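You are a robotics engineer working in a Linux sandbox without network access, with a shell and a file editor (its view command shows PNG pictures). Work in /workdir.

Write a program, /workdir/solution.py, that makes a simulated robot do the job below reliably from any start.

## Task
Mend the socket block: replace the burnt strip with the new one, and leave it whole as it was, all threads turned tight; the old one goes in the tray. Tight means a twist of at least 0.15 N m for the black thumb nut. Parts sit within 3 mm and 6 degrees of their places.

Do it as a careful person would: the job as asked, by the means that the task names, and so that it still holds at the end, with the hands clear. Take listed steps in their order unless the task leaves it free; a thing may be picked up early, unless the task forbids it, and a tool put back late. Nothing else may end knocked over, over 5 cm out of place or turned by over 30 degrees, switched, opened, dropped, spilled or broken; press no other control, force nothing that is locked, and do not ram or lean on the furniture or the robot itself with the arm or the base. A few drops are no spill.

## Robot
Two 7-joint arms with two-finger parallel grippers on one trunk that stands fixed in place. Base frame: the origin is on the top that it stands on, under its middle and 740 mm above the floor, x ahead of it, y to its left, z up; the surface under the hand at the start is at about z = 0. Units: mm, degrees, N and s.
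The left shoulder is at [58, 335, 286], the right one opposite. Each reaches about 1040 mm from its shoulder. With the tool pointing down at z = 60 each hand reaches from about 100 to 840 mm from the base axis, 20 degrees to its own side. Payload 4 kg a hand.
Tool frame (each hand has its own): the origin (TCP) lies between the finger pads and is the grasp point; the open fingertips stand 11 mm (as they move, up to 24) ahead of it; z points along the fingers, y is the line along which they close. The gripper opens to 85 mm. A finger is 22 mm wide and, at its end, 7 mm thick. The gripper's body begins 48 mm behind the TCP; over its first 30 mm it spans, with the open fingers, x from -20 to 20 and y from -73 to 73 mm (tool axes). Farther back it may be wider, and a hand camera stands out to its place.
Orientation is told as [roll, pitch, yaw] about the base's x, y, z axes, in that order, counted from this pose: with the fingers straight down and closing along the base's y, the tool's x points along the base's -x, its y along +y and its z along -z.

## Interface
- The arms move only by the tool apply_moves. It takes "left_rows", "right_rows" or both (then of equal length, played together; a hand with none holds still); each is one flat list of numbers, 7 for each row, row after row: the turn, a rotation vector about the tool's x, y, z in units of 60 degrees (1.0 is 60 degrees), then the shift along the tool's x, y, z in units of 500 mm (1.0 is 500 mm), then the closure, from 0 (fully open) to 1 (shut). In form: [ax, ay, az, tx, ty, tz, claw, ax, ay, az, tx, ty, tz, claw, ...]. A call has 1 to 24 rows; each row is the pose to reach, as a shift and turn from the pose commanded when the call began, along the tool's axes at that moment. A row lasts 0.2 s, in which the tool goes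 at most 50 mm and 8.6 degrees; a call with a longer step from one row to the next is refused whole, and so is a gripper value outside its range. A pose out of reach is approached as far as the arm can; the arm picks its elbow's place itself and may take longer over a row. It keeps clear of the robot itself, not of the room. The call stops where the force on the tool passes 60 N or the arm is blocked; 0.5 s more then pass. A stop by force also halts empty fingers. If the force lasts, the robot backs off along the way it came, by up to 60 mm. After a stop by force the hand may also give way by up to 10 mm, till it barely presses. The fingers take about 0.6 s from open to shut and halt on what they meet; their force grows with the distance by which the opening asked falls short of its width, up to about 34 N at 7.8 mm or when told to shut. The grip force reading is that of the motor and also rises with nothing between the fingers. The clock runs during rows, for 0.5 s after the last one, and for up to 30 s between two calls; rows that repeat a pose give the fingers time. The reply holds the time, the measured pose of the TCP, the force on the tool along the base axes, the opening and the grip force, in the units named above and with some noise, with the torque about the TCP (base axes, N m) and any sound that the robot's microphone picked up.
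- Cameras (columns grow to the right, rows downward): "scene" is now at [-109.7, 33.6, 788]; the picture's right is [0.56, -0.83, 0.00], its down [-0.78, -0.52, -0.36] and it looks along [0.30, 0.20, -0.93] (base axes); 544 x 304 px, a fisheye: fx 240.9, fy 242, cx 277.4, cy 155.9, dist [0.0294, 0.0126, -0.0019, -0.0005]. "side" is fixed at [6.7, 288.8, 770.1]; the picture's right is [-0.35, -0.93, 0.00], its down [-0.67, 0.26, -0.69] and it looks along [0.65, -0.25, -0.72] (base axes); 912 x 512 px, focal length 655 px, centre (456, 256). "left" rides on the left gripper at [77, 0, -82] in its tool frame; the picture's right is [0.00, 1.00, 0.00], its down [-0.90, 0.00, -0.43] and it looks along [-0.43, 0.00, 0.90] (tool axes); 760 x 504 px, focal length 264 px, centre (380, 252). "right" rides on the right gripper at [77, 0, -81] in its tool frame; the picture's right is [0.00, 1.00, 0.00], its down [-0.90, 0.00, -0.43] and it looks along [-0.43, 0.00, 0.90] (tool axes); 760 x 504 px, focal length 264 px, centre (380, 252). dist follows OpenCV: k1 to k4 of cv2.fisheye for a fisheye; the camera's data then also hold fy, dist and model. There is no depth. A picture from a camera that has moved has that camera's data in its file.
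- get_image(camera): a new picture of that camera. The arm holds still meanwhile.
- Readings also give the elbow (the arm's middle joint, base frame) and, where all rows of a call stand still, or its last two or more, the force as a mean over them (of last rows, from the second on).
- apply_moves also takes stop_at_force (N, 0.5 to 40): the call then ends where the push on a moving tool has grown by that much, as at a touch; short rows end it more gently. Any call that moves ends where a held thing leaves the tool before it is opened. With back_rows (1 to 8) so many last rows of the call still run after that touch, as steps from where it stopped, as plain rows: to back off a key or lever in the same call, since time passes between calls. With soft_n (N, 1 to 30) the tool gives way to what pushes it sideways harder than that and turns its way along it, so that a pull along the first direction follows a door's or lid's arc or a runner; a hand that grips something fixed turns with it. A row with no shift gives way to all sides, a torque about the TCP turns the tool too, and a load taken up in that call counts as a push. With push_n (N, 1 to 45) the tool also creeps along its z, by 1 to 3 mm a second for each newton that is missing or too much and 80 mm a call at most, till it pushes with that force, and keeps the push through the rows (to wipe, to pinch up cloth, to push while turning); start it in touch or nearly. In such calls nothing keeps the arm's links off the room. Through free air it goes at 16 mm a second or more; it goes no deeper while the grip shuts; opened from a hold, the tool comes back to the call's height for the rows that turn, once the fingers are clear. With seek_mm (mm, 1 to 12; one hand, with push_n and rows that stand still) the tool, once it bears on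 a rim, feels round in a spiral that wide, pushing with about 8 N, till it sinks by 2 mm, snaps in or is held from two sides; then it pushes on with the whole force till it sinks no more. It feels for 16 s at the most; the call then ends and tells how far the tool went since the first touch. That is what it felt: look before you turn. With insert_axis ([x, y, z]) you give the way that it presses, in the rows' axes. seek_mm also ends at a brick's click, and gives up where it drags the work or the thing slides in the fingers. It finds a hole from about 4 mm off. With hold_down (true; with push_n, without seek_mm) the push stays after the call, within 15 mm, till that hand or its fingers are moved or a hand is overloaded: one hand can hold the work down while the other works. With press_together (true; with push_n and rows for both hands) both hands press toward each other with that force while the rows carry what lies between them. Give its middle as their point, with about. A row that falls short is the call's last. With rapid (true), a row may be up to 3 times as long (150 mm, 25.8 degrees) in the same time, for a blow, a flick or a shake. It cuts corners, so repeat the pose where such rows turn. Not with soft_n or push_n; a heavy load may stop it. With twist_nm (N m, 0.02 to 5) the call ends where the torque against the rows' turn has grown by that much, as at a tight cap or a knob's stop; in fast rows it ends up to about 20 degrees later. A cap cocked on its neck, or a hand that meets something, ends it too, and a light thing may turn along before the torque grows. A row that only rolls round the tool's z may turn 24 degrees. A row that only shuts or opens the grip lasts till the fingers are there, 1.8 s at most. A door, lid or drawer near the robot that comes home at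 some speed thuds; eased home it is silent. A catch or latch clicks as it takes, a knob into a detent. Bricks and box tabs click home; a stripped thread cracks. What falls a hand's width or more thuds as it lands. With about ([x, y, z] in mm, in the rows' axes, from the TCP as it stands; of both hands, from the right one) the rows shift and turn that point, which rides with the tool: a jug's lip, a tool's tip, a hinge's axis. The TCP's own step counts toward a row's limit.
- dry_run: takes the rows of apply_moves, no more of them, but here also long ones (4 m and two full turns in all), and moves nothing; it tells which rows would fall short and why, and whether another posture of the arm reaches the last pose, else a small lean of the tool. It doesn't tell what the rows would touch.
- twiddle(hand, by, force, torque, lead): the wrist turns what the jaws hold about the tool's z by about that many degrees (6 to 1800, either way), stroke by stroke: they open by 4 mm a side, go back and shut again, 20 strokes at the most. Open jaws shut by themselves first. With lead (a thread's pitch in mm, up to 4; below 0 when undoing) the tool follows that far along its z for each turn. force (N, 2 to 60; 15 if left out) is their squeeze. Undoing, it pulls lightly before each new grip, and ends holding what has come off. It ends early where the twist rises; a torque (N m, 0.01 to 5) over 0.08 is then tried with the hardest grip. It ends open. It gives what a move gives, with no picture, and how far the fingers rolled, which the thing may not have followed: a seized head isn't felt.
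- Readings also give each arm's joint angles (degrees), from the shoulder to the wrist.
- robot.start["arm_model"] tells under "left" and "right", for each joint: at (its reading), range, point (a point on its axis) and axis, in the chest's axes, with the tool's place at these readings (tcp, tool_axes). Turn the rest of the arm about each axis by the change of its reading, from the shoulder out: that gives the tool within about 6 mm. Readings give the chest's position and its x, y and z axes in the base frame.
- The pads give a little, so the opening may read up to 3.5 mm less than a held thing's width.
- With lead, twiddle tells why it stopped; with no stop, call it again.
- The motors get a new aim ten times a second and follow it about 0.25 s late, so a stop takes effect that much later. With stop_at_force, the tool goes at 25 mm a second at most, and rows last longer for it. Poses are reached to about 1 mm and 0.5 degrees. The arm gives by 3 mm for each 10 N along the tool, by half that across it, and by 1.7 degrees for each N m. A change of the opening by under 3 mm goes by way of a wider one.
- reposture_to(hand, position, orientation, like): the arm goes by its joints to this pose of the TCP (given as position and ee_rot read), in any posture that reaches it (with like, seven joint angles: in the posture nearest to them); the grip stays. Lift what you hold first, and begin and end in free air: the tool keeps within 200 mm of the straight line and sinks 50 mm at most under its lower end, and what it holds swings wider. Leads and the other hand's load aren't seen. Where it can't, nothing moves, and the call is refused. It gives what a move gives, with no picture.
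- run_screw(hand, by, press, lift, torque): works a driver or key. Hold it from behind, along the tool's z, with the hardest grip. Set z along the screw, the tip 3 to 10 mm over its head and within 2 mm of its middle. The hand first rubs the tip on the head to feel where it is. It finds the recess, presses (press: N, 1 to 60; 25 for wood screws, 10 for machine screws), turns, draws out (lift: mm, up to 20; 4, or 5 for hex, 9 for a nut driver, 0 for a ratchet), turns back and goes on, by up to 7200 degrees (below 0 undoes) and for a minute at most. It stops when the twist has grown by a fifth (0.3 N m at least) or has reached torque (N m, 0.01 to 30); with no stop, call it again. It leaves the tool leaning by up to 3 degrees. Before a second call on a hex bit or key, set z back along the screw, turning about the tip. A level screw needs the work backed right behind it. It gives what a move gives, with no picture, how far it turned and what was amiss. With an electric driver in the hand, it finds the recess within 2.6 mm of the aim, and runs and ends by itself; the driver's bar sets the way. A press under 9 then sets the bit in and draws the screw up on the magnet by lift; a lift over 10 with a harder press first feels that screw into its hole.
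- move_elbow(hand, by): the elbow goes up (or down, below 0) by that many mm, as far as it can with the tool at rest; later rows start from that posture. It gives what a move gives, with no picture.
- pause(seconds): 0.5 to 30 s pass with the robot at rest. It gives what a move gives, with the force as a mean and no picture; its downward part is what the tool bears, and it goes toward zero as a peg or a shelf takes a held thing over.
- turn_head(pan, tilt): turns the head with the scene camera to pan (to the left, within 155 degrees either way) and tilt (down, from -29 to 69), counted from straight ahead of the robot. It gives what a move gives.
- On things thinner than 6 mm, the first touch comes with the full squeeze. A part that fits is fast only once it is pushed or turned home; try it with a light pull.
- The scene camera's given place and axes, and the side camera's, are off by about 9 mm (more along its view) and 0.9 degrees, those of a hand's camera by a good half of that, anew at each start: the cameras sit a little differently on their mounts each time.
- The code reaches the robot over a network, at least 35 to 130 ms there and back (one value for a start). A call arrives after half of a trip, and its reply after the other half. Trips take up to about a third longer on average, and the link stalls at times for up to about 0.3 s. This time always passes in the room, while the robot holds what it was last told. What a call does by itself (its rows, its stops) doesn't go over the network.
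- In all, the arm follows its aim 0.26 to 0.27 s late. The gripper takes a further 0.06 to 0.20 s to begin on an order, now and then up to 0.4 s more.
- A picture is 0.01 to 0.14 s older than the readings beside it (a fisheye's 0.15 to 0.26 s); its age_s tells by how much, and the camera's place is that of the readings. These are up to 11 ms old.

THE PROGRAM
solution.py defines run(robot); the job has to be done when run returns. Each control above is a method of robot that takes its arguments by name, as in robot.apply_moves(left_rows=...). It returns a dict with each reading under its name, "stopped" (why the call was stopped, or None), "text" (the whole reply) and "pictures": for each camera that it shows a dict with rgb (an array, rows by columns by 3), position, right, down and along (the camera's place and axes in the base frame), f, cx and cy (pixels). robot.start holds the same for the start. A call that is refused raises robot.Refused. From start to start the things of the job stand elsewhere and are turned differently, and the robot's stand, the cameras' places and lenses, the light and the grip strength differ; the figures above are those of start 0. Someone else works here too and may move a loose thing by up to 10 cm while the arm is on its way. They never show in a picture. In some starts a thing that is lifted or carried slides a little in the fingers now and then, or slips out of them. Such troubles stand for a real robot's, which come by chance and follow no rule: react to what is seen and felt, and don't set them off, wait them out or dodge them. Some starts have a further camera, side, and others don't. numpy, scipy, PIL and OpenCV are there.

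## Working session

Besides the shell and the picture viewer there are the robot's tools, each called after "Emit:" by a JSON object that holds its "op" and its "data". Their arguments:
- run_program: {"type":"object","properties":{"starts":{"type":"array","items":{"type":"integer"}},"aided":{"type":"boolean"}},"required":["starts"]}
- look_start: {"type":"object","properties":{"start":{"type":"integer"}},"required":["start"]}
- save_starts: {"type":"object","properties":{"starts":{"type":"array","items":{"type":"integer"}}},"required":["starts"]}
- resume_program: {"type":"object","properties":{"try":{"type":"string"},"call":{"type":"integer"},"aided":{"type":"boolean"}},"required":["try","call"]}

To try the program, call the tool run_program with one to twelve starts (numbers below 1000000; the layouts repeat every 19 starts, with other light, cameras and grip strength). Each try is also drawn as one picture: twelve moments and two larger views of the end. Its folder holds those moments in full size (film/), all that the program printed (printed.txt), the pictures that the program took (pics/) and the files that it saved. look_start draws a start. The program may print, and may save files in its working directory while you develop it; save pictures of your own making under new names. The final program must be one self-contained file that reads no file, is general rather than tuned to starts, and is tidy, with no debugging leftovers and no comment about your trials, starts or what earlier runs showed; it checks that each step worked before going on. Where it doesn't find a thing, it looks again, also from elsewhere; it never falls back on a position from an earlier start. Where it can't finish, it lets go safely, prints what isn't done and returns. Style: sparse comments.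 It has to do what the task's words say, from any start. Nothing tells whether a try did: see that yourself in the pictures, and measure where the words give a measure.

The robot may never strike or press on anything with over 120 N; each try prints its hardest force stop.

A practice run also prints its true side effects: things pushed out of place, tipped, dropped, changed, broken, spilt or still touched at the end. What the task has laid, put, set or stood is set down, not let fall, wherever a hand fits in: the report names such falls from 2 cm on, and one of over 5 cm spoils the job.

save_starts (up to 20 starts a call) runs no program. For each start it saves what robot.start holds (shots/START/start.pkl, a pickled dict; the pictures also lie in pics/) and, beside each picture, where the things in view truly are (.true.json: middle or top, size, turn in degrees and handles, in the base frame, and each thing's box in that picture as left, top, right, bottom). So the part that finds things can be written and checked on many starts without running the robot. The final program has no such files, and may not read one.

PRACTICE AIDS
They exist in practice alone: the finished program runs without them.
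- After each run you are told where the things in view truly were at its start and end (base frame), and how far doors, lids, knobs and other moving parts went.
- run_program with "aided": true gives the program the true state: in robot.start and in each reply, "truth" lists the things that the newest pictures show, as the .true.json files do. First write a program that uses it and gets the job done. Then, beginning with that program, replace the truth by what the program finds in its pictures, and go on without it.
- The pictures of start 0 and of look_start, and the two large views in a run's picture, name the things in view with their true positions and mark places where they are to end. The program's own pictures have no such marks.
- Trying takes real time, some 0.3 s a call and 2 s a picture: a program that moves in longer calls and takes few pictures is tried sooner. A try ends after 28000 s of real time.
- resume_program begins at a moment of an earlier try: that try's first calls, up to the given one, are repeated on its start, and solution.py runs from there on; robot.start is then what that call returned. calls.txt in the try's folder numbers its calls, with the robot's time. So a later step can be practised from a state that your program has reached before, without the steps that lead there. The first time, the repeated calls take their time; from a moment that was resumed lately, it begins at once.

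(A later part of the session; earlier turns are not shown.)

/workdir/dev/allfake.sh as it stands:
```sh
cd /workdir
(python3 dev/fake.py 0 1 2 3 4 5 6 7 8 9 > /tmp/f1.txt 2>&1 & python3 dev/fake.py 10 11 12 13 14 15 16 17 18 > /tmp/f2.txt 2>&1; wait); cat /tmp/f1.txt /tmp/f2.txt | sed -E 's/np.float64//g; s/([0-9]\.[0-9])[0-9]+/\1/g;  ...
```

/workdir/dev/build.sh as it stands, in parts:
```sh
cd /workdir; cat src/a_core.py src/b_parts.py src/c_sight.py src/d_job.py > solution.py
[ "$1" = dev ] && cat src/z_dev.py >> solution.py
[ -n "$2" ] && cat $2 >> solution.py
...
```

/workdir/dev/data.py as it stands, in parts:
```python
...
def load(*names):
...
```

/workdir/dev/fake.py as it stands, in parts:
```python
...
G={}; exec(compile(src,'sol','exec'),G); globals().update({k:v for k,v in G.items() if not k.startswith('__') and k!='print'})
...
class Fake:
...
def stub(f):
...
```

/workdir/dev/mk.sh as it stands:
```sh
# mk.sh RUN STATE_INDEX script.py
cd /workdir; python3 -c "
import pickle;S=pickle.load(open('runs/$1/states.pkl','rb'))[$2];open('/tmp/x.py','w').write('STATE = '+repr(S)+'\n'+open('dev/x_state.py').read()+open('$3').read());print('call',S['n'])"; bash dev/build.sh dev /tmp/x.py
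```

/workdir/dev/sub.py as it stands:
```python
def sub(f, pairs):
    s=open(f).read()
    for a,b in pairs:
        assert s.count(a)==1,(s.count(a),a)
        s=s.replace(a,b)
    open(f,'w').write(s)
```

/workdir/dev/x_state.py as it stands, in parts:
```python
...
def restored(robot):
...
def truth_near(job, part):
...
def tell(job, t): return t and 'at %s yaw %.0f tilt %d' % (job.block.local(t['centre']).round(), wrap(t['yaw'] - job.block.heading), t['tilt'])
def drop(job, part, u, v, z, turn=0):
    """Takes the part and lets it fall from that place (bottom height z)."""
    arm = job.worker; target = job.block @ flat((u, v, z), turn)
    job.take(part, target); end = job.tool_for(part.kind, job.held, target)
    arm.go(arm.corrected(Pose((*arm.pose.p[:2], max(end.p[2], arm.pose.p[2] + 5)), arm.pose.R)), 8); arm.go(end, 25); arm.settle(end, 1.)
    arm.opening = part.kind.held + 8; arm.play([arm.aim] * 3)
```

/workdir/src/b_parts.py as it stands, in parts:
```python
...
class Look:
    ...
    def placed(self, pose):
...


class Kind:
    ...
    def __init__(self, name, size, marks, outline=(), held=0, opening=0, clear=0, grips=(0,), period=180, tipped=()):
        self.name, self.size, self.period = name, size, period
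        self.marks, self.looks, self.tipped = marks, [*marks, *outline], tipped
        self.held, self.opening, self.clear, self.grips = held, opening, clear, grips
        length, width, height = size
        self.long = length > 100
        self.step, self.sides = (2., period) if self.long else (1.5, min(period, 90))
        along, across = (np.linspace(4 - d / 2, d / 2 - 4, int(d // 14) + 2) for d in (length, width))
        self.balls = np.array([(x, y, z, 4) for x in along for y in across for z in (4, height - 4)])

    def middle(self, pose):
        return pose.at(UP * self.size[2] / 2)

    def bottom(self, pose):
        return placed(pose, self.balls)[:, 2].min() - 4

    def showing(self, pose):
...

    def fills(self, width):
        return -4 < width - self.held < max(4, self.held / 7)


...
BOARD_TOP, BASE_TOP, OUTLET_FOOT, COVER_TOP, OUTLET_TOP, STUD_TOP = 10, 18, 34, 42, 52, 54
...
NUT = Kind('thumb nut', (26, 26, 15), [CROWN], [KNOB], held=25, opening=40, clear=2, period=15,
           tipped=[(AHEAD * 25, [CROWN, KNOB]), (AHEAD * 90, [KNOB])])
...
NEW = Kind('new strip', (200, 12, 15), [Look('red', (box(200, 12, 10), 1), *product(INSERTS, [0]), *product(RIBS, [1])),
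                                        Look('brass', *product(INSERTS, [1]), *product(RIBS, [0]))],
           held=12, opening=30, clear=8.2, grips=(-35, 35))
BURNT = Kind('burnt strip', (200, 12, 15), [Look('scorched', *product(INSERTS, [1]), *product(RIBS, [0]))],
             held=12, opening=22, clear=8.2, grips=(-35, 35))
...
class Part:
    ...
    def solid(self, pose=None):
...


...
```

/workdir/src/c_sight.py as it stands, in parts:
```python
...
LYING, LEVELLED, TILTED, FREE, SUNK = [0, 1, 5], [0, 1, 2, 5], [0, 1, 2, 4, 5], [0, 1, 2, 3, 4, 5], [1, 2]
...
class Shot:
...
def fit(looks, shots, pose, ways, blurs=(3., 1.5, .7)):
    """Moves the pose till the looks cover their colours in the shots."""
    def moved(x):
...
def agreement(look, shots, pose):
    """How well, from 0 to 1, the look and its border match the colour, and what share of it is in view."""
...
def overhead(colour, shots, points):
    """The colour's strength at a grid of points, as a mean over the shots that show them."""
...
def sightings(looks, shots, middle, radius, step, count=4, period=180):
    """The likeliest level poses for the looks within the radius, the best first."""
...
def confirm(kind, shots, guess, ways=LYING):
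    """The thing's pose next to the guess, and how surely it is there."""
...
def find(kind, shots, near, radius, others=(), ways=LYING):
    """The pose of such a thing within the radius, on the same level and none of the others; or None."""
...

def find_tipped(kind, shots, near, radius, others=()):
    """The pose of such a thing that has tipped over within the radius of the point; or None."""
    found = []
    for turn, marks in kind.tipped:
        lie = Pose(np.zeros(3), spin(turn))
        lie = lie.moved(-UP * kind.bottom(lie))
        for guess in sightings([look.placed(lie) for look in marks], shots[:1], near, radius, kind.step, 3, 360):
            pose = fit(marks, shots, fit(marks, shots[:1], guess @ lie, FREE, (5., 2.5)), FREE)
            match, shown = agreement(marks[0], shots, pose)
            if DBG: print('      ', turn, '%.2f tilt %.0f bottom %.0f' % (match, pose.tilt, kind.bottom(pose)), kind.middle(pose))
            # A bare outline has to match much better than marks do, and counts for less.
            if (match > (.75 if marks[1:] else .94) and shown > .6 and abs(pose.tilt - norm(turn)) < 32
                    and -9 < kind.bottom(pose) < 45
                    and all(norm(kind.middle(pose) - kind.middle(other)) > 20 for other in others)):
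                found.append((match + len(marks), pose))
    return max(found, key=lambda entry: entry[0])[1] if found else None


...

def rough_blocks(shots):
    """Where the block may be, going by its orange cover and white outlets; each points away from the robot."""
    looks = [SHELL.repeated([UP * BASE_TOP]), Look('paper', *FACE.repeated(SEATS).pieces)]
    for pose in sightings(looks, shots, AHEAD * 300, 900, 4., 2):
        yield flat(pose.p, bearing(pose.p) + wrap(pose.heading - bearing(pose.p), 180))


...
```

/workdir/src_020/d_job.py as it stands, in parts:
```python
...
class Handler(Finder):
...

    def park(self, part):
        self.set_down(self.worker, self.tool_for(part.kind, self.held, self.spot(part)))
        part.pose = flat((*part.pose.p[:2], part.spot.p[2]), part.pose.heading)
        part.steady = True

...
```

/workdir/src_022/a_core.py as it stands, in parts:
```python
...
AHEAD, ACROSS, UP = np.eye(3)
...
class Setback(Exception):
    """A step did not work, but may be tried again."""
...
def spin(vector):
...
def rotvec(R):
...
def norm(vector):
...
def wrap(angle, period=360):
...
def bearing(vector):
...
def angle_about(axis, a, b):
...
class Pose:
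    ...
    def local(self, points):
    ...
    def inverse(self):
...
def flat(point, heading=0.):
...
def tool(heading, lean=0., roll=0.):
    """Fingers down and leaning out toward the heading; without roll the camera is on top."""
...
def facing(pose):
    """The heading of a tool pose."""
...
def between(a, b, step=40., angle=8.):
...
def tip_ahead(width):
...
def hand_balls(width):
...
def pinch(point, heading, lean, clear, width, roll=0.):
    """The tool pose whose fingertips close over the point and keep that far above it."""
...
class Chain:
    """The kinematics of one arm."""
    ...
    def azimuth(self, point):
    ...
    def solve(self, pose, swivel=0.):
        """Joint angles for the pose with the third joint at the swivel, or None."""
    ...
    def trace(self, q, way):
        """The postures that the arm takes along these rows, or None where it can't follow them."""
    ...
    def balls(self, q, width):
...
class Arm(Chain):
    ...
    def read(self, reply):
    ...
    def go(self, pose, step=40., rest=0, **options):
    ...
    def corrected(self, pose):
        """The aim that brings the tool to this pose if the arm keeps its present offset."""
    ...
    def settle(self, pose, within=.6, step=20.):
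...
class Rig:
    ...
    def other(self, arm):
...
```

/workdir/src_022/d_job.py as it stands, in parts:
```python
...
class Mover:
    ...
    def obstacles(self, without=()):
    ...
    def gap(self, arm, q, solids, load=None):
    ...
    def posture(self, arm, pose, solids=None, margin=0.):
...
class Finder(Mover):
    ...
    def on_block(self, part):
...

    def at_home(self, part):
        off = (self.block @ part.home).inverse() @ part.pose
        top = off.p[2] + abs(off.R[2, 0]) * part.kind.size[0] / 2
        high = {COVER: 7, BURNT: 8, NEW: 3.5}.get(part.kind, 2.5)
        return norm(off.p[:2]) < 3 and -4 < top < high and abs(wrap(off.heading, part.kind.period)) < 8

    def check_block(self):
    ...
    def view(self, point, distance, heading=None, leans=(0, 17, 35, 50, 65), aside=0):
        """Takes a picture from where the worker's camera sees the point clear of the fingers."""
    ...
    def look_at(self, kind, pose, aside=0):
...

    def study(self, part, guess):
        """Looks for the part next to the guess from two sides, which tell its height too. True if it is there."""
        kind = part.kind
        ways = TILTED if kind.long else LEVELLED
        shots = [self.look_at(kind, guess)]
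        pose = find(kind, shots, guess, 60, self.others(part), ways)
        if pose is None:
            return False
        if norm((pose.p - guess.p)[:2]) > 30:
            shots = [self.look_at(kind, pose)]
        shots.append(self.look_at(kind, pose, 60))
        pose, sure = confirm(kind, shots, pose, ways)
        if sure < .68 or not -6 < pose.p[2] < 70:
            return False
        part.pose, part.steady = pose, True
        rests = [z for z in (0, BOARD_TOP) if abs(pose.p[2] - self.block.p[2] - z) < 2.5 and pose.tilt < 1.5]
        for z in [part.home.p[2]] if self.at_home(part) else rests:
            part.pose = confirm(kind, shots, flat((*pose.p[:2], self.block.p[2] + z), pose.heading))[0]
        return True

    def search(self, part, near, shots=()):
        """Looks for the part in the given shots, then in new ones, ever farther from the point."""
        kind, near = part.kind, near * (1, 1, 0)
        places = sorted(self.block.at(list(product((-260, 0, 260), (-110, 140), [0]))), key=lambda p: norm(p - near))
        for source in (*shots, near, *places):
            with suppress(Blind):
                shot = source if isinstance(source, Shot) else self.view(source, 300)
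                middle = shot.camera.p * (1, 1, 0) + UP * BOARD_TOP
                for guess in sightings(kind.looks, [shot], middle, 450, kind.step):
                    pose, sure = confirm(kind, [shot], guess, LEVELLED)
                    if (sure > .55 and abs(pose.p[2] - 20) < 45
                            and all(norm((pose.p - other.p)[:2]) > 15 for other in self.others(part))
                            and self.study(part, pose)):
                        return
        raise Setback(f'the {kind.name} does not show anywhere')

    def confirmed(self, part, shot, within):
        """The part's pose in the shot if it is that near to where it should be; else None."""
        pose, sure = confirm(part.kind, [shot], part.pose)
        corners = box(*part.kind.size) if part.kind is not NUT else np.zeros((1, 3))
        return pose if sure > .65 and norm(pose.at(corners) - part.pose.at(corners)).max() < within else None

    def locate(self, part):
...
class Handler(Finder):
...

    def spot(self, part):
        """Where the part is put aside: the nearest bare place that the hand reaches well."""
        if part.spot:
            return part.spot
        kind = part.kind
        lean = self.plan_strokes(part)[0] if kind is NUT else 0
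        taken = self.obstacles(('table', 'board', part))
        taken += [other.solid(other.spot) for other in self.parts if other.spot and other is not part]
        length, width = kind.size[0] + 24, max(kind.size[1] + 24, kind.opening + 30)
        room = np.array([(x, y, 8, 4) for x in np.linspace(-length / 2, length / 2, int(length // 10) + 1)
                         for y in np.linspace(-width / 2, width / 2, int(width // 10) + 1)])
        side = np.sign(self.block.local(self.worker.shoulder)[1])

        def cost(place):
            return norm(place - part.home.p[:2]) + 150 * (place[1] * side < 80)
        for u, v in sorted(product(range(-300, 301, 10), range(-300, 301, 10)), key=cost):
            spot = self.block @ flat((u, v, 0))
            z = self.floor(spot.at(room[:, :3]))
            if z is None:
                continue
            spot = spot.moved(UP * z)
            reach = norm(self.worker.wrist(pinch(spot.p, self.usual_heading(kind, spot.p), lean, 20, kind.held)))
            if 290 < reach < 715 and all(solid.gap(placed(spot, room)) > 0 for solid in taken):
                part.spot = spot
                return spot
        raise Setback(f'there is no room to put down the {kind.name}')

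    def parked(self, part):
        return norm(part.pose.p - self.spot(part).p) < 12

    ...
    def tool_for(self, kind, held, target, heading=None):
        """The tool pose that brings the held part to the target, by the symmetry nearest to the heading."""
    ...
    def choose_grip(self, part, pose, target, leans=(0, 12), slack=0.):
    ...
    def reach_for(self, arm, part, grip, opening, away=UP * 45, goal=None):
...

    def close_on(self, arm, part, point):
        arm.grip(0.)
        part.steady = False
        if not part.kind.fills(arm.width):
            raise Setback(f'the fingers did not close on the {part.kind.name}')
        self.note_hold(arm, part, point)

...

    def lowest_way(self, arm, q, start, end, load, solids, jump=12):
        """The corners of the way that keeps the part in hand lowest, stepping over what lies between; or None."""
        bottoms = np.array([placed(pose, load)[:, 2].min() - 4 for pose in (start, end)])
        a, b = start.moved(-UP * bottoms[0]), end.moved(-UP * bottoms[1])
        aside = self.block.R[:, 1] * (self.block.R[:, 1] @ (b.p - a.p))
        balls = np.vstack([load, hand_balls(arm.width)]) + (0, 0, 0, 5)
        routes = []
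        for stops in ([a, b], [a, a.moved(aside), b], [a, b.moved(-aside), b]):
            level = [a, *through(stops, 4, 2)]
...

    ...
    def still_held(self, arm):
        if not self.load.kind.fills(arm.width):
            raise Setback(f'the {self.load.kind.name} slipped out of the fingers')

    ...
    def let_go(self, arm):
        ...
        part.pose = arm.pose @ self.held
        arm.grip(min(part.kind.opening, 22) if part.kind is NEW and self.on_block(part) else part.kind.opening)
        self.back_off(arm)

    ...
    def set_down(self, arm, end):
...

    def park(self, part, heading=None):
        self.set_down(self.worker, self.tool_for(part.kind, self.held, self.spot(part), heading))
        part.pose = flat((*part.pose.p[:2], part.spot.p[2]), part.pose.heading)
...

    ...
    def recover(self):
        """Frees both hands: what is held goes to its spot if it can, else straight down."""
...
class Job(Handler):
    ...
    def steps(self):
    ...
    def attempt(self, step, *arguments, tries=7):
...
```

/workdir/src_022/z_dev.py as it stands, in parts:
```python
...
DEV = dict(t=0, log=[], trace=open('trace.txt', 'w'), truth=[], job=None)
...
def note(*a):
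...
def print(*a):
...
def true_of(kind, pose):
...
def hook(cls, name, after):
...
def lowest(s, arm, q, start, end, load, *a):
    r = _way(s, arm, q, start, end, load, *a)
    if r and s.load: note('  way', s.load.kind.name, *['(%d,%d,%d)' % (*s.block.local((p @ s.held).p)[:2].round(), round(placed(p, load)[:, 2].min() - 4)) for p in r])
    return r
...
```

```bash
cd /workdir; cat > /tmp/p.py <<'EOF'
import sys; sys.path.insert(0,'dev')
from sub import sub
sub('src/b_parts.py',[
("""        self.balls = np.array([(x, y, z, 4) for x in along for y in across for z in (4, height - 4)])
""","""        self.balls = np.array([(x, y, z, 4) for x in along for y in across for z in (4, height - 4)])
        if period < 90:
            self.balls[:, :2] /= np.maximum(1, norm(self.balls[:, :2]) / along[-1])[:, None]
"""),
("""    def middle(self, pose):
        return pose.at(UP * self.size[2] / 2)

    def bottom(self, pose):
        return placed(pose, self.balls)[:, 2].min() - 4
""","""    def foot(self, pose):
        \"\"\"The point under the thing's middle that is as low as its lowest.\"\"\"
        return np.r_[pose.at(UP * self.size[2] / 2)[:2], placed(pose, self.balls)[:, 2].min() - 4]

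    def upright(self, pose):
        return pose if self.long else flat(self.foot(pose), pose.heading)

    def squared(self, pose, across, point):
        \"\"\"The pose that pads closing along this axis turn the thing to.\"\"\"
        side = max((pose.R @ spin(UP * turn)[:, 1] for turn in range(0, 360, self.sides)), key=across.dot)
        axis = np.cross(side, across) + 1e-9
        R = spin(axis / norm(axis) * angle_about(axis / norm(axis), side, across))
        return Pose(point + R @ (pose.p - point), R @ pose.R)
"""),
("""    def fills(self, width):
        return -4 < width - self.held < max(4, self.held / 7)
""","""    def fills(self, width, spare=4):
        return -4 < width - self.held < spare
"""),
])
s=open('src/c_sight.py').read()
a=s.index("def find_tipped("); b=s.index("def rough_blocks(")
s=s[:a]+'''def find_tipped(kind, shots, near, radius, others, least=.75):
    """The pose of such a thing that lies tipped over within the radius of the point; or None."""
    found = []
    for turn, marks in kind.tipped:
        lie = Pose(np.zeros(3), spin(turn))
        lie = lie.moved(-kind.foot(lie))
        for guess in sightings([look.placed(lie) for look in marks], shots[:1], near, radius, kind.step, period=360):
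            if all(norm((guess.p - other.p)[:2]) > 20 for other in others):
                pose = fit(marks, shots, fit(marks, shots[:1], guess @ lie, FREE, (5., 2.5)), FREE)
                match, shown = agreement(marks[0], shots, pose)
                # A bare outline has to match much better than marks do, and counts for less.
                if (match > (least if marks[1:] else .93) and shown > .6 and abs(pose.tilt - norm(turn)) < 32
                        and norm(kind.foot(pose) - guess.p) < 40):
                    found.append((match + len(marks), pose if pose.tilt > 6 else flat(pose.p, pose.heading)))
    return max(found, key=lambda entry: entry[0])[1] if found else None


def collar_up(shots, nut):
    """Whether what seems a nut's top is its underside, where the collar shades the ring around it."""
    ring = spin(np.outer(range(0, 360, 15), UP))[None, :, 0]
    inner, outer = (np.median(overhead('light', shots, nut.at(ring * radius + UP * 15))) for radius in (5.8, 9.6))
    return outer < .92 * inner


'''+s[b:]
open('src/c_sight.py','w').write(s)

s=open('src/d_job.py').read()
a=s.index("    def study("); b=s.index("    def confirmed(")
s=s[:a]+'''    def study(self, part, guess):
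        """Looks for the part next to the guess from two sides, which tell its height too. True if it is there."""
        kind, others, guess = part.kind, self.others(part), part.kind.upright(guess)
        shots = [self.look_at(kind, guess)]
        rough = (find(kind, shots, guess, 60, others, TILTED if kind.long else LEVELLED)
                 or find_tipped(kind, shots, guess.p, 60, others, .6))
        if rough is None:
            return False
        rough = kind.upright(rough)
        if norm((rough.p - guess.p)[:2]) > 30:
            shots = [self.look_at(kind, rough)]
        pose = self.measure(part, [*shots, self.look_at(kind, rough, 60)], rough)
        if pose:
            part.pose, part.steady = pose, True
        return pose is not None

    def measure(self, part, shots, rough):
        """The part's pose in these shots: at home, level on table or board, or however else it lies; or None."""
        kind = part.kind
        pose, sure = confirm(kind, shots, rough, TILTED if kind.long else LEVELLED)

        def resting(z):
            return confirm(kind, shots, flat((*pose.p[:2], self.block.p[2] + z), pose.heading))[0]
        if sure < .68 or not -6 < pose.p[2] < 70:
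            pose = None
        elif self.at_home(part, pose):
            return resting(part.home.p[2])
        rests = [z for z in (0, BOARD_TOP) if pose and abs(pose.p[2] - self.block.p[2] - z) < 2.5 and pose.tilt < 1.5]
        pose = resting(*rests) if rests else find_tipped(kind, shots, rough.p, 20, self.others(part)) or pose
        if pose and kind is NUT and pose.tilt < 45 and collar_up(shots, pose):
            return pose @ Pose(UP * 17, spin(AHEAD * 180))
        return pose

    def search(self, part, near, shots=()):
        """Looks for the part in the given shots, then in new ones, ever farther from the point."""
        kind, near, others = part.kind, near * (1, 1, 0), self.others(part)
        places = sorted(self.block.at(list(product((-260, 0, 260), (-110, 140), [0]))), key=lambda p: norm(p - near))
        for source in (*shots, near, *places):
            with suppress(Blind):
                shot = source if isinstance(source, Shot) else self.view(source, 300)
                middle = shot.camera.p * (1, 1, 0) + UP * BOARD_TOP
                for guess in sightings(kind.looks, [shot], middle, 450, kind.step):
                    pose, sure = confirm(kind, [shot], guess, LEVELLED)
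                    if (sure > .55 and abs(pose.p[2] - 20) < 45
                            and all(norm((pose.p - other.p)[:2]) > 15 for other in others) and self.study(part, pose)):
                        return
                pose = find_tipped(kind, [shot], middle, 260, others, .55)
                if pose and self.study(part, pose):
                    return
        raise Setback(f'the {kind.name} does not show anywhere')

'''+s[b:]
a=s.index("    def close_on("); b=s.index("    def lowest_way(")
s=s[:a]+'''    def close_on(self, arm, part, point, spare=4):
        arm.grip(0.)
        part.steady = False
        if not part.kind.fills(arm.width, spare):
            raise Setback(f'the fingers did not close on the {part.kind.name}')
        self.note_hold(arm, part, point)

    def note_hold(self, arm, part, point):
        """The pads square the part up and centre it."""
        across = arm.pose.R[:, 1]
        pose = part.kind.squared(part.pose, across, point)
        pose = pose.moved(across * (across @ (arm.pose.p - pose.p)))
        self.carrier, self.load, self.held = arm, part, arm.pose.inverse() @ pose

    def take(self, part, target, leans=(0, 12)):
        choice = (part.kind.long or part.pose.tilt < 1) and self.choose_grip(part, part.pose, target, leans)
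        if not choice:
            self.rescue(part)
            raise Setback(f'the {part.kind.name} lay awkwardly')
        self.reach_for(self.worker, part, choice[0], part.kind.opening)
        self.close_on(self.worker, part, choice[1])

    def untried(self, grip):
        return not any(norm(grip.p - old.p) < 15 and norm(rotvec(grip.R.T @ old.R)) < 12 for old in self.tried)

    def awkward_grips(self, part):
        """Pinches that fit round the part however it lies: their cost, pose, lean and opening."""
        kind, arm, pose = part.kind, self.worker, part.pose
        firm, around = self.obstacles((part, 'cord', 'cleats')), self.obstacles((part, 'table', 'board'))
        body, lowest = pose.at(kind.balls[:, :3]), 3 if kind in (NEW, BURNT) else kind.clear
        for turn, lean, along in product(range(0, 360, max(kind.sides, 30)), (0, 20, -20, 40, 68), (0, -.28, .28)):
            across = pose.R @ spin(UP * turn)[:, 1]
            heading, opening = bearing(across) - 90, np.ptp(body @ across) + 22
            astray = abs(wrap(heading - arm.azimuth(pose.p)))
            point = flat(kind.foot(pose), heading).at(AHEAD * along * kind.size[0])
            for clear in np.arange(lowest, 40, 3) if astray < 125 and abs(across[2]) < .5 else ():
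                grip = pinch(point, heading, lean, clear, kind.held)
                hand, between_pads = placed(grip, hand_balls(opening)), grip.local(body)
                if min(solid.gap(hand) for solid in firm) > 0:
                    bite = np.mean((np.abs(between_pads[:, 0]) < 12) & (between_pads[:, 2] < tip_ahead(kind.held) + 1))
                    if bite * kind.size[0] > 7 and self.untried(grip) and arm.solve(grip.moved(UP * 45)) is not None:
                        room = min(5, *(solid.gap(hand) for solid in around))
                        yield (abs(lean) / 4 + 20 * abs(along) + 40 * abs(across[2]) + astray / 20 - room - 20 * bite,
                               grip, lean, opening)
                    break

    def plan_rescue(self, part):
        """A pinch, and the tool pose that stands the part on its spot as nearly upright as the hand can lean."""
        kind, arm, spot, solids = part.kind, self.worker, self.spot(part), self.obstacles((part,))
        options = []
        for cost, grip, lean, opening in self.awkward_grips(part):
            upright = lean - 30 - wrap(angle_about(-grip.R[:, 1], part.pose.R[:, 2], UP) - 30)
            options += [(cost + (last - upright) ** 2 / 60 + abs(last) / 20, grip, last, opening)
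                        for last in {np.clip(upright, -most, 66) for most in range(28, 61, 4)} | {lean}]
        for _, grip, last, opening in sorted(options, key=lambda option: option[0]):
            held = grip.inverse() @ kind.squared(part.pose, grip.R[:, 1], kind.foot(part.pose))
            q = self.posture(arm, grip, self.obstacles((part, 'cord', 'cleats')), -2)
            ends = [Pose(spot.p, tool(spot.heading + turn, last)) for turn in range(0, 360, max(kind.sides, 30))]
            ends = [end.moved(spot.p - kind.foot(end @ held)) for end in ends if q is not None]
            for end in sorted(ends, key=lambda end: abs(wrap(facing(end) - facing(grip)))
                              + 2 * abs(wrap((end @ held).heading - spot.heading, kind.period))):
                if (all(solid.gap(placed(end, hand_balls(opening))) > -4 * (solid.margin == 0) for solid in solids)
                        and self.lowest_way(arm, q, grip, end, placed(held, kind.balls), solids, 8)):
                    return grip, q, opening, end
        self.tried.clear()
        raise Setback(f'the hand can not get at the {kind.name}')

    def rescue(self, part):
        """Puts a part that lies hemmed in or tipped over on a bare spot."""
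        arm, part.spot = self.worker, None
        grip, q, opening, end = self.plan_rescue(part)
        self.tried.append(grip)
        self.reach_for(arm, part, grip, opening, goal=arm.trace(q, between(grip, grip.moved(UP * 45), 15))[-1])
        self.close_on(arm, part, part.kind.foot(part.pose), opening - part.kind.held - 6)
        self.set_down(arm, end)
        self.tried.clear()

'''+s[b:]
open('src/d_job.py','w').write(s)
sub('src/d_job.py',[
("""    def at_home(self, part):
        off = (self.block @ part.home).inverse() @ part.pose
""","""    def at_home(self, part, pose=None):
        off = (self.block @ part.home).inverse() @ (pose or part.pose)
"""),
("and abs(wrap(off.heading, part.kind.period)) < 8","and max(off.tilt, abs(wrap(off.heading, part.kind.period))) < 8"),
("        if not self.load.kind.fills(arm.width):\n            raise Setback(f'the {self.load.kind.name} slipped","        if not self.load.kind.fills(arm.width, 16):\n            raise Setback(f'the {self.load.kind.name} slipped"),
("        arm.grip(min(part.kind.opening, 22) if part.kind is NEW and self.on_block(part) else part.kind.opening)","        arm.grip(22. if part.kind is NEW and self.on_block(part) else max(part.kind.opening, arm.width + 10))"),
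("""    def park(self, part, heading=None):
        self.set_down(self.worker, self.tool_for(part.kind, self.held, self.spot(part), heading))""","""    def park(self, part):
        self.set_down(self.worker, self.tool_for(part.kind, self.held, self.spot(part)))"""),
("        return norm(part.pose.p - self.spot(part).p) < 12","        return norm(part.pose.p - self.spot(part).p) < 12 and part.pose.tilt < 6"),
("tries=7","tries=9"),
])
open('src/z_dev.py','a').write('''hook(Handler, 'plan_rescue', lambda s, r, part: note('  rescue', 'tilt %.0f' % part.pose.tilt, 'grip', s.block.local(r[0].p), 'head %.0f lean %.0f open %.0f' % (facing(r[0]) - s.block.heading, angle_about(r[0].R[:, 1], -UP, r[0].R[:, 2]), r[2]), 'end', s.block.local(r[3].p), 'head %.0f lean %.0f' % (facing(r[3]) - s.block.heading, angle_about(r[3].R[:, 1], -UP, r[3].R[:, 2])), 'left %.0f' % (r[3] @ r[0].inverse() @ part.pose).tilt, 'cpu %.0f' % time.process_time()))
''')
sub('src/z_dev.py',[("if r and s.load: note('  way'","if r and s.load and s.load.kind.long is None: note('  way'")])
EOF
python3 /tmp/p.py; cat > dev/k3.py <<'EOF'
import sys; lay=[int(a) for a in sys.argv[1:]]; sys.argv=['x']; exec(open('/workdir/dev/fake.py').read().split("if __name__")[0])
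G['print']=print; quiet=[True]; G['note']=lambda *a: None if quiet[0] or 'rescue' not in a[0] else print('    ',*a)
for n in lay:
    f=Fake(n); stub(f); j=Job(f); quiet[0]=True; steps=j.steps(); print('LAYOUT',n)
    for k,st in enumerate(steps):
        if k in (11,16):
            quiet[0]=False
            if k==11: cases=[(j.outlets[0],(69,20,22),AHEAD*-36,0),(j.outlets[2],(-89,75,0),AHEAD*-38,0),(j.outlets[2],(-68,125,0),AHEAD*180,8),(j.outlets[0],(70,130,0),AHEAD*180,40),(j.outlets[1],(0,110,0),AHEAD*106,0),(j.outlets[1],(0,55,10),AHEAD*180,0),(j.outlets[1],(0,55,10),AHEAD*0,0)]
            else: cases=[(j.nuts[0],(131,95,0),AHEAD*90,0),(j.nuts[0],(131,105,0),AHEAD*90,180),(j.nuts[0],(152,138,0),AHEAD*180,0),(j.nuts[1],(-131,130,0),AHEAD*180,0),(j.nuts[1],(-131,110,0),AHEAD*90,90),(j.nuts[1],(-131,78,10),AHEAD*0,0),(j.nuts[0],(131,50,10),AHEAD*180,0)]
            for part,at,turn,h in cases:
                old=part.pose,part.spot; lie=Pose(np.zeros(3),spin(turn)); lie=lie.moved(-part.kind.foot(lie)); part.pose=j.block@flat(at,h)@lie; part.spot=None
                t=time.time(); print(' ',part.kind.name,at,turn,h,end='')
                try: j.plan_rescue(part)
                except Setback as e: print('  ',e)
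                if time.time()-t>8: print('     slow %.0f'%(time.time()-t))
                part.pose,part.spot=old
            quiet[0]=True
            if k==16: break
        j.attempt(*st[1:])
EOF
export OPENBLAS_NUM_THREADS=1; (python3 dev/k3.py 0 > /tmp/a.txt 2>&1 & python3 dev/k3.py 2 > /tmp/b.txt 2>&1; wait); cat /tmp/a.txt /tmp/b.txt | sed 's/  */ /g' | cut -c1-200
```

```text
LAYOUT 0
 outlet (69, 20, 22) [-36. -0. -0.] 0 rescue tilt 36 grip [69. 20. 56.5] head 270 lean 0 open 64 end [ 61. 130. 21.4] head 180 lean -36 left 0 cpu 30
 outlet (-89, 75, 0) [-38. -0. -0.] 0 rescue tilt 38 grip [-89. 89. 31.5] head 270 lean 0 open 64 end [-200. 134.4 27.5] head 270 lean -36 left 2 cpu 30
 outlet (-68, 125, 0) [180. 0. 0.] 8 rescue tilt 180 grip [-85.4 122.5 27.3] head 8 lean 68 open 60 end [-200. 154.7 30.8] head 90 lean -52 left 60 cpu 31
 outlet (70, 130, 0) [180. 0. 0.] 40 rescue tilt 180 grip [ 60.6 122.1 33.2] head 40 lean 40 open 60 end [ 70. 152.8 40.1] head 90 lean -44 left 96 cpu 32
 outlet (0, 110, 0) [106. 0. 0.] 0 rescue tilt 106 grip [ 0. 97.8 33.2] head 90 lean 40 open 64 end [ 0. 137.3 30.5] head 90 lean -40 left 26 cpu 32
 outlet (0, 55, 10) [180. 0. 0.] 0 rescue tilt 180 grip [-0. 72.6 37.3] head 270 lean 68 open 64 end [ 0. 152.9 34.7] head 90 lean -40 left 72 cpu 33
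 outlet (0, 55, 10) [0. 0. 0.] 0 rescue tilt 0 grip [-0. 55. 41.5] head 270 lean 0 open 64 end [ 0. 130. 31.5] head 270 lean 0 left 0 cpu 33
 thumb nut (131, 95, 0) [90. 0. 0.] 0 rescue tilt 90 grip [131. 107.9 27.5] head 270 lean 40 open 40 end [130. 132.9 27.5] head 270 lean 40 left 90 cpu 35
 thumb nut (131, 105, 0) [90. 0. 0.] 180 rescue tilt 90 grip [131. 117.9 27.5] head 270 lean 40 open 40 end [116. 120. 21.2] head 180 lean -48 left 2 cpu 36
 thumb nut (152, 138, 0) [180. 0. 0.] 0 rescue tilt 180 grip [133.5 138. 21.2] head -0 lean 68 open 40 end [119.8 137.7 24.3] head 120 lean -48 left 64 cpu 36
 thumb nut (-131, 130, 0) [180. 0. 0.] 0 rescue tilt 180 grip [-140.3 146.1 21.2] head -60 lean 68 open 39 end [-140.2 147.7 24. ] head 120 lean -48 left 64 cpu 38
 thumb nut (-131, 110, 0) [90. 0. 0.] 90 rescue tilt 90 grip [-124.2 110. 26.8] head -0 lean -20 open 40 end [-136.6 141.5 15.9] head -60 lean 66 left 4 cpu 39
 thumb nut (-131, 78, 10) [0. 0. 0.] 0 rescue tilt 0 grip [-131. 78. 36.] head -30 lean 0 open 39 end [-130. 130. 26.] head -30 lean 0 left 0 cpu 39
 thumb nut (131, 50, 10) [180. 0. 0.] 0 rescue tilt 180 grip [118.1 72.4 31.2] head -60 lean 68 open 39 end [105.2 120. 28.8] head 180 lean -52 left 60 cpu 40
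LAYOUT 2
 outlet (69, 20, 22) [-36. -0. -0.] 0 rescue tilt 36 grip [69. 20. 56.5] head -90 lean 0 open 64 end [ 79. 130. 21.4] head 0 lean -36 left 0 cpu 7
 outlet (-89, 75, 0) [-38. -0. -0.] 0 rescue tilt 38 grip [-89. 89. 31.5] head -90 lean 0 open 64 end [-70. 125.6 27.5] head 90 lean -36 left 2 cpu 7
 outlet (-68, 125, 0) [180. 0. 0.] 8 rescue tilt 180 grip [-69.7 137.1 33.2] head -82 lean 40 open 64 end [-47.2 130. 38.1] head 0 lean -44 left 96 cpu 8
 outlet (70, 130, 0) [180. 0. 0.] 40 rescue tilt 180 grip [ 60.6 122.1 33.2] head 40 lean 40 open 60 end [ 70. 152.8 40.1] head 90 lean -44 left 96 cpu 10
 outlet (0, 110, 0) [106. 0. 0.] 0 rescue tilt 106 grip [-0. 97.8 33.2] head 90 lean 40 open 64 end [ -0. 137.3 30.5] head 90 lean -40 left 26 cpu 10
 outlet (0, 55, 10) [180. 0. 0.] 0 rescue tilt 180 grip [ 0. 72.6 37.3] head -90 lean 68 open 64 end [ 23.6 130. 33. ] head 0 lean -44 left 68 cpu 11
 outlet (0, 55, 10) [0. 0. 0.] 0 rescue tilt 0 grip [-0. 55. 41.5] head -90 lean 0 open 64 end [ -0. 130. 31.5] head -90 lean 0 left 0 cpu 11
 thumb nut (131, 95, 0) [90. 0. 0.] 0 rescue tilt 90 grip [131. 88.2 26.8] head -90 lean -20 open 40 end [130. 133.3 15.9] head -90 lean 66 left 4 cpu 12
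 thumb nut (131, 105, 0) [90. 0. 0.] 180 rescue tilt 90 grip [131. 111.8 26.8] head 90 lean -20 open 40 end [118.5 126.6 15.9] head -30 lean 66 left 4 cpu 13
 thumb nut (152, 138, 0) [180. 0. 0.] 0 rescue tilt 180 grip [135.9 147.3 21.2] head -30 lean 68 open 39 end [130. 140.4 24. ] head 90 lean -48 left 64 cpu 14
 thumb nut (-131, 130, 0) [180. 0. 0.] 0 rescue tilt 180 grip [-131. 148.5 21.2] head -90 lean 68 open 40 end [-72.3 189.8 24.3] head -30 lean -48 left 64 cpu 15
 thumb nut (-131, 110, 0) [90. 0. 0.] 90 rescue tilt 90 grip [-124.2 110. 26.8] head 0 lean -20 open 40 end [-90. 213.3 15.9] head -90 lean 66 left 4 cpu 15
 thumb nut (-131, 78, 10) [0. 0. 0.] 0 rescue tilt 0 grip [-131. 78. 36.] head -30 lean 0 open 39 end [-90. 200. 26.] head -30 lean 0 left 0 cpu 16
 thumb nut (131, 50, 10) [180. 0. 0.] 0 rescue tilt 180 grip [131. 68.5 31.2] head -90 lean 68 open 40 end [140.2 137.7 24.3] head 60 lean -48 left 64 cpu 17
```

```bash
cd /workdir; cat > /tmp/q.py <<'EOF'
import sys; sys.argv=['x']; exec(open('/workdir/dev/fake.py').read().split("if __name__")[0])
G['print']=print; G['note']=lambda *a: None
f=Fake(0); stub(f); j=Job(f)
for st in j.steps()[:5]: j.attempt(*st[1:])
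part=j.nuts[0]; lie=Pose(np.zeros(3),spin(AHEAD*90)); lie=lie.moved(-part.kind.foot(lie)); part.pose=j.block@flat((131,95,0),0)@lie; part.spot=None
for c,g,l,o in j.awkward_grips(part): print('%.0f'%c,j.block.local(g.p),'%.0f'%facing(g),l,j.posture(j.worker,g,j.obstacles((part,)),-2))
inner=Handler.lowest_way; tr=Chain.trace
def lw(s,arm,q,start,end,load,solids,jump):
    log=[]
    def t(a,q,way):
        r=tr(a,q,way); log.append(r and (round(np.abs(np.diff(r,axis=0)).max(),1),round(min(s.gap(arm,x,solids,load) for x in r[3:-3]),1))); return r
    Chain.trace=t
    r=inner(s,arm,q,start,end,load,solids,jump); Chain.trace=tr
    print('%.0f'%facing(start),'%.0f'%facing(end),end.R[:,2],r is not None,log[:3]); return r
Handler.lowest_way=lw
j.plan_rescue(part)
EOF
python3 /tmp/q.py | sed 's/np.float64//g' | head -60 | cut -c1-150
```

```text
-8 [131.  107.9  27.5] 270 40 [ -3.8  84.6   0.   16.6 -40.2  83.9 100.1]
8 [131.  115.1  27.5] 270 40 [ -4.4  84.8   0.   16.  -40.1  84.5 100.3]
-4 [131.  100.6  27.5] 270 40 [ -3.2  84.4   0.   17.1 -40.3  83.3  99.8]
270 270 [-0.  -0.9 -0.4] False []
270 240 [-0.5 -0.8 -0.4] False []
270 -60 [ 0.5 -0.8 -0.4] False [((10.7), (8.5)), ((11.7), (8.5)), ((8.6), (8.0))]
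270 -30 [ 0.8 -0.5 -0.4] False [None, None, None]
270 210 [-0.8 -0.5 -0.4] False []
270 -0 [ 0.9 -0.  -0.4] False [None, None, None]
270 180 [-0.9  0.  -0.4] False []
270 270 [-0.  -0.9 -0.4] False []
270 240 [-0.5 -0.8 -0.4] False []
270 -60 [ 0.5 -0.8 -0.4] False [((10.4), (8.3)), ((11.2), (8.4)), ((8.4), (5.1))]
270 -30 [ 0.8 -0.5 -0.4] False [None, None, None]
270 210 [-0.8 -0.5 -0.4] False []
270 -0 [ 0.9 -0.  -0.4] False [None, None, None]
270 180 [-0.9  0.  -0.4] False []
270 270 [-0.  -0.9 -0.4] False []
270 240 [-0.5 -0.8 -0.4] False []
270 -60 [ 0.5 -0.8 -0.4] False [((11.1), (8.5)), ((8.9), (7.8)), ((11.1), (11.3))]
270 -30 [ 0.8 -0.5 -0.4] False [None, None, None]
270 210 [-0.8 -0.5 -0.4] False []
270 180 [-0.9  0.  -0.4] False []
270 150 [-0.8  0.5 -0.4] False []Traceback (most recent call last):
  File "/tmp/q.py", line 16, in <module>
    j.plan_rescue(part)
    ~~~~~~~~~~~~~^^^^^^
  File "sol", line 1819, in wrapped
  File "sol", line 1245, in plan_rescue
  File "/tmp/q.py", line 13, in lw
    r=inner(s,arm,q,start,end,load,solids,jump); Chain.trace=tr
  File "sol", line 1893, in lowest
  File "sol", line 1281, in lowest_way
  File "/tmp/q.py", line 11, in t
    r=tr(a,q,way); log.append(r and (round(np.abs(np.diff(r,axis=0)).max(),1),round(min(s.gap(arm,x,solids,load) for x in r[3:-3]),1))); return r
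                                                                                    ~~~^^^^^^^^^^^^^^^^^^^^^^^^^^^^^^^^^^^^^^^^^^^
ValueError: min() iterable argument is empty
```

```bash
cd /workdir; cat > /tmp/p.py <<'EOF'
import sys; sys.path.insert(0,'dev')
from sub import sub
sub('src/d_job.py',[
("    def spot(self, part):","    def spot(self, part, spare=24, farthest=715):"),
("kind.size[0] + 24, max(kind.size[1] + 24, kind.opening + 30)","kind.size[0] + spare, max(kind.size[1] + spare, kind.opening + 30)"),
("if 290 < reach < 715 and","if 290 < reach < farthest and"),
("""        kind, arm, spot, solids = part.kind, self.worker, self.spot(part), self.obstacles((part,))
        options = []
""","""        kind, arm, solids, options = part.kind, self.worker, self.obstacles((part,)), []
        if part.pose.tilt > 60:
            with suppress(Setback):
                self.spot(part, 70, 620)
        spot = self.spot(part)
"""),
("placed(held, kind.balls), solids, 8)):","placed(held, kind.balls), solids, 10)):"),
])
EOF
python3 /tmp/p.py; export OPENBLAS_NUM_THREADS=1; (python3 dev/k3.py 0 > /tmp/a.txt 2>&1 & python3 dev/k3.py 3 11 > /tmp/b.txt 2>&1; wait); cat /tmp/a.txt /tmp/b.txt | sed 's/  */ /g; s/-0\. /0 /g; s/rescue tilt//; s/\.[0-9]//g' | cut -c1-200
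```

```text
LAYOUT 0
 outlet (69, 20, 22) [-36. 0 -0.] 0  36 grip [69. 20. 56] head 270 lean 0 open 64 end [ 61. 130. 21] head 180 lean -36 left 0 cpu 30
 outlet (-89, 75, 0) [-38. 0 -0.] 0  38 grip [-89. 89. 31] head 270 lean 0 open 64 end [-200. 134 27] head 270 lean -36 left 2 cpu 30
 outlet (-68, 125, 0) [180. 0. 0.] 8  180 grip [-85 122 27] head 8 lean 68 open 60 end [-220. 174 30] head 90 lean -52 left 60 cpu 31
 outlet (70, 130, 0) [180. 0. 0.] 40  180 grip [ 60 122 33] head 40 lean 40 open 60 end [-220. 175 35. ] head 90 lean -56 left 84 cpu 31
 outlet (0, 110, 0) [106. 0. 0.] 0  106 grip [ 0. 97 33] head 90 lean 40 open 64 end [-220. 159 27] head 90 lean -48 left 18 cpu 32
 outlet (0, 55, 10) [180. 0. 0.] 0  180 grip [0 72 37] head 270 lean 68 open 64 end [-220. 174 29] head 90 lean -52 left 60 cpu 32
 outlet (0, 55, 10) [0. 0. 0.] 0  0 grip [0 55. 41] head 270 lean 0 open 64 end [ 0. 130. 31] head 270 lean 0 left 0 cpu 32
 thumb nut (131, 95, 0) [90. 0. 0.] 0  90 grip [131. 107 27] head 270 lean 40 open 40 end [ 30. -87 37] head 270 lean 40 left 90 cpu 36
 thumb nut (131, 105, 0) [90. 0. 0.] 180  90 grip [131. 117 27] head 270 lean 40 open 40 end [ 17 -107. 31] head 210 lean -48 left 2 cpu 37
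 thumb nut (152, 138, 0) [180. 0. 0.] 0  180 grip [133 138. 21] head -0 lean 68 open 40 end [ 12 -110 34] head 210 lean -48 left 64 cpu 38
 thumb nut (-131, 130, 0) [180. 0. 0.] 0  180 grip [-140 146 21] head -60 lean 68 open 39 end [-220 157 24. ] head 120 lean -48 left 64 cpu 40
 thumb nut (-131, 110, 0) [90. 0. 0.] 90  90 grip [-124 110. 26] head -0 lean -20 open 40 end [-221 133 15] head 30 lean 66 left 4 cpu 41
 thumb nut (-131, 78, 10) [0. 0. 0.] 0  0 grip [-131. 78. 36.] head -30 lean 0 open 39 end [-130. 130. 26.] head -30 lean 0 left 0 cpu 41
 thumb nut (131, 50, 10) [180. 0. 0.] 0  180 grip [118 72 31] head -60 lean 68 open 39 end [ 8 -112 38] head 210 lean -52 left 60 cpu 43
LAYOUT 3
 outlet (69, 20, 22) [-36. 0 -0.] 0  36 grip [69. 20. 56] head 270 lean 0 open 64 end [191. 130. 21] head 180 lean -36 left 0 cpu 11
 outlet (-89, 75, 0) [-38. 0 -0.] 0  38 grip [-89. 89. 31] head 270 lean 0 open 64 end [-200. 134 27] head 270 lean -36 left 2 cpu 11
 outlet (-68, 125, 0) [180. 0. 0.] 8  180 grip [-80 123 33] head 8 lean 40 open 60 end [-220. 175 35. ] head 90 lean -56 left 84 cpu 12
 outlet (70, 130, 0) [180. 0. 0.] 40  180 grip [ 62 139 33] head -50 lean 40 open 64 end [ -32 -110. 48] head 180 lean -44 left 96 cpu 13
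 outlet (0, 110, 0) [106. 0. 0.] 0  106 grip [ 0 110. 31] head 270 lean 0 open 64 end [ -17 -110. 33] head 0 lean 66 left 40 cpu 14
 outlet (0, 55, 10) [180. 0. 0.] 0  180 grip [0 72 37] head -90 lean 68 open 64 end [-10. -87 44] head 90 lean -40 left 72 cpu 15
 outlet (0, 55, 10) [0. 0. 0.] 0  0 grip [0 55. 41] head 270 lean 0 open 64 end [ 0 130. 31] head 270 lean 0 left 0 cpu 15
 thumb nut (131, 95, 0) [90. 0. 0.] 0  90 grip [131. 88 26] head 270 lean -20 open 40 end [ -21 -106 25] head 30 lean 66 left 4 cpu 17
 thumb nut (131, 105, 0) [90. 0. 0.] 180  90 grip [131. 111 26] head 90 lean -20 open 40 end [ -21 -106 25] head 30 lean 66 left 4 cpu 19
 thumb nut (152, 138, 0) [180. 0. 0.] 0  180 grip [133 138. 21] head 0 lean 68 open 40 end [ -20 -117 34] head 240 lean -48 left 64 cpu 21
 thumb nut (-131, 130, 0) [180. 0. 0.] 0  180 grip [-131. 148 21] head -90 lean 68 open 40 end [-189 140. 24] head 0 lean -48 left 64 cpu 22
 thumb nut (-131, 110, 0) [90. 0. 0.] 90  90 grip [-124 110. 26] head -0 lean -20 open 40 end [-221 133 15] head 30 lean 66 left 4 cpu 22
 thumb nut (-131, 78, 10) [0. 0. 0.] 0  0 grip [-131. 78. 36.] head -30 lean 0 open 39 end [-130. 130. 26.] head -30 lean 0 left 0 cpu 23
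 thumb nut (131, 50, 10) [180. 0. 0.] 0  180 grip [131. 68 31] head -90 lean 68 open 40 end [ -20 -117 34] head 240 lean -48 left 64 cpu 24
LAYOUT 11
 outlet (69, 20, 22) [-36. 0 -0.] 0  36 grip [69. 20. 56] head -90 lean 0 open 64 end [ 79. 130. 21] head 0 lean -36 left 0 cpu 32
 outlet (-89, 75, 0) [-38. 0 -0.] 0  38 grip [-89. 75. 31] head -90 lean 0 open 64 end [-40. 217. 19] head 90 lean -36 left 2 cpu 33
 outlet (-68, 125, 0) [180. 0. 0.] 8  180 grip [-66 112 33] head 98 lean 40 open 64 end [ -15 -110. 44] head 0 lean -52 left 88 cpu 34
 outlet (70, 130, 0) [180. 0. 0.] 40  180 grip [ 60 122 33] head 40 lean 40 open 60 end [ 46 -110. 48] head 180 lean -48 left 92 cpu 37
 outlet (0, 110, 0) [106. 0. 0.] 0  106 grip [0 97 33] head 90 lean 40 open 64 end [ 9 -110. 37] head 0 lean -48 left 18 cpu 38
 outlet (0, 55, 10) [180. 0. 0.] 0  180 grip [ 0. 72 37] head -90 lean 68 open 64 end [ -22 -110. 44] head 180 lean -40 left 72 cpu 41
 outlet (0, 55, 10) [0. 0. 0.] 0  0 grip [ 0. 55. 41] head -90 lean 0 open 64 end [ 0 130. 31] head -90 lean 0 left 0 cpu 41
 thumb nut (131, 95, 0) [90. 0. 0.] 0  90 grip [131. 88 26] head -90 lean -20 open 40 end [220. 13 25] head -90 lean 66 left 4 cpu 43
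 thumb nut (131, 105, 0) [90. 0. 0.] 180  90 grip [131. 111 28] head -90 lean 20 open 40 end [226 10 31] head 60 lean -52 left 18 cpu 46
 thumb nut (152, 138, 0) [180. 0. 0.] 0  180 grip [135 147 21] head -30 lean 68 open 39 end [230 18 32] head 60 lean -52 left 60 cpu 47
 thumb nut (-131, 130, 0) [180. 0. 0.] 0  180 grip [-131. 148 21] head -90 lean 68 open 40 end [ -92 -110 34] head -30 lean -48 left 64 cpu 47
 thumb nut (-131, 110, 0) [90. 0. 0.] 90  90 grip [-124 110. 26] head 0 lean -20 open 40 end [-103 -100. 36] head 0 lean -20 left 90 cpu 50
 thumb nut (-131, 78, 10) [0. 0. 0.] 0  0 grip [-125 74 36] head -30 lean -20 open 39 end [-124 -83 36] head -30 lean -20 left 0 cpu 51
 thumb nut (131, 50, 10) [180. 0. 0.] 0  180 grip [131. 68 31] head -90 lean 68 open 40 end [230 18 32] head 60 lean -52 left 60 cpu 52
```

```bash
cd /workdir; python3 - <<'EOF'
import sys; sys.path.insert(0,'dev')
from sub import sub
sub('dev/x_state.py',[("""    arm.go(arm.corrected(Pose((*arm.pose.p[:2], max(end.p[2], arm.pose.p[2] + 5)), arm.pose.R)), 8); arm.go(end, 25); arm.settle(end, 1.)""",
"""    top = max(end.p[2], arm.pose.p[2] + 66 - part.pose.p[2])
    arm.go(arm.corrected(Pose((*arm.pose.p[:2], top), arm.pose.R)), 15); arm.go(Pose((*end.p[:2], top), end.R), 25); arm.go(arm.corrected(end), 5, stop_at_force=3)""")])
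EOF
cat > dev/x_slip0.py <<'EOF'

def slip(job, part, how):
    """Drops or flips the part, then lets the job's own steps bring it back to its spot."""
    try:
        job.check_block(); job.locate(part)
        if how[0] == 'flip':
            lie = Pose(np.zeros(3), spin(how[1])); true = part.pose
            part.pose = true @ lie.moved(-part.kind.foot(lie)) ; part.spot = None
            grip, q, opening, end = job.plan_rescue(part); fake, part.pose = part.pose, true
            job.reach_for(job.worker, part, grip, opening); part.pose = fake; job.close_on(job.worker, part, part.kind.foot(fake), 20); job.set_down(job.worker, end)
        else: drop(job, part, part.home.p[0], *how)
    except Setback as e:
        print('cannot drop', e); job.recover(); return True
    job.recover(); job.view(part.pose.p, 240, job.block.heading)
    print('DROPPED', part.kind.name, part.home.p[0], how, tell(job, truth_near(job, part)), 'pic', len(DEV['log']) - 1)
    def back(part):
        job.locate(part)
        print('      seen tilt %.0f' % part.pose.tilt, true_of(part.kind, part.pose))
        if not job.parked(part):
            job.take(part, job.spot(part)); job.park(part)
    try: job.attempt(back, part, tries=6)
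    except Stuck: print('   STUCK'); return False
    print('   back'); return True
def series(job, parts, drops):
    for k, how in drops:
        if parts[k] and not slip(job, parts[k], how): parts[k] = None
EOF
(cat dev/x_slip0.py; cat <<'EOF'
def run(robot):
    job = restored(robot)
    series(job, list(job.outlets), [(0, (12, 45)), (2, (59, 45)), (1, ('flip', AHEAD * 180)), (0, (30, 45)), (2, (75, 45)), (1, (40, 45)), (0, ('flip', ACROSS * 106)), (2, (25, 45)), (1, (-15, 45))])
EOF
) > dev/x_slip.py; sed -i 's/return pose.at(UP \* kind.size\[2\] \/ 2)//' src/z_dev.py; bash dev/mk.sh 020_start28 11 dev/x_slip.py
```

```text
call 389
1957 solution.py
```

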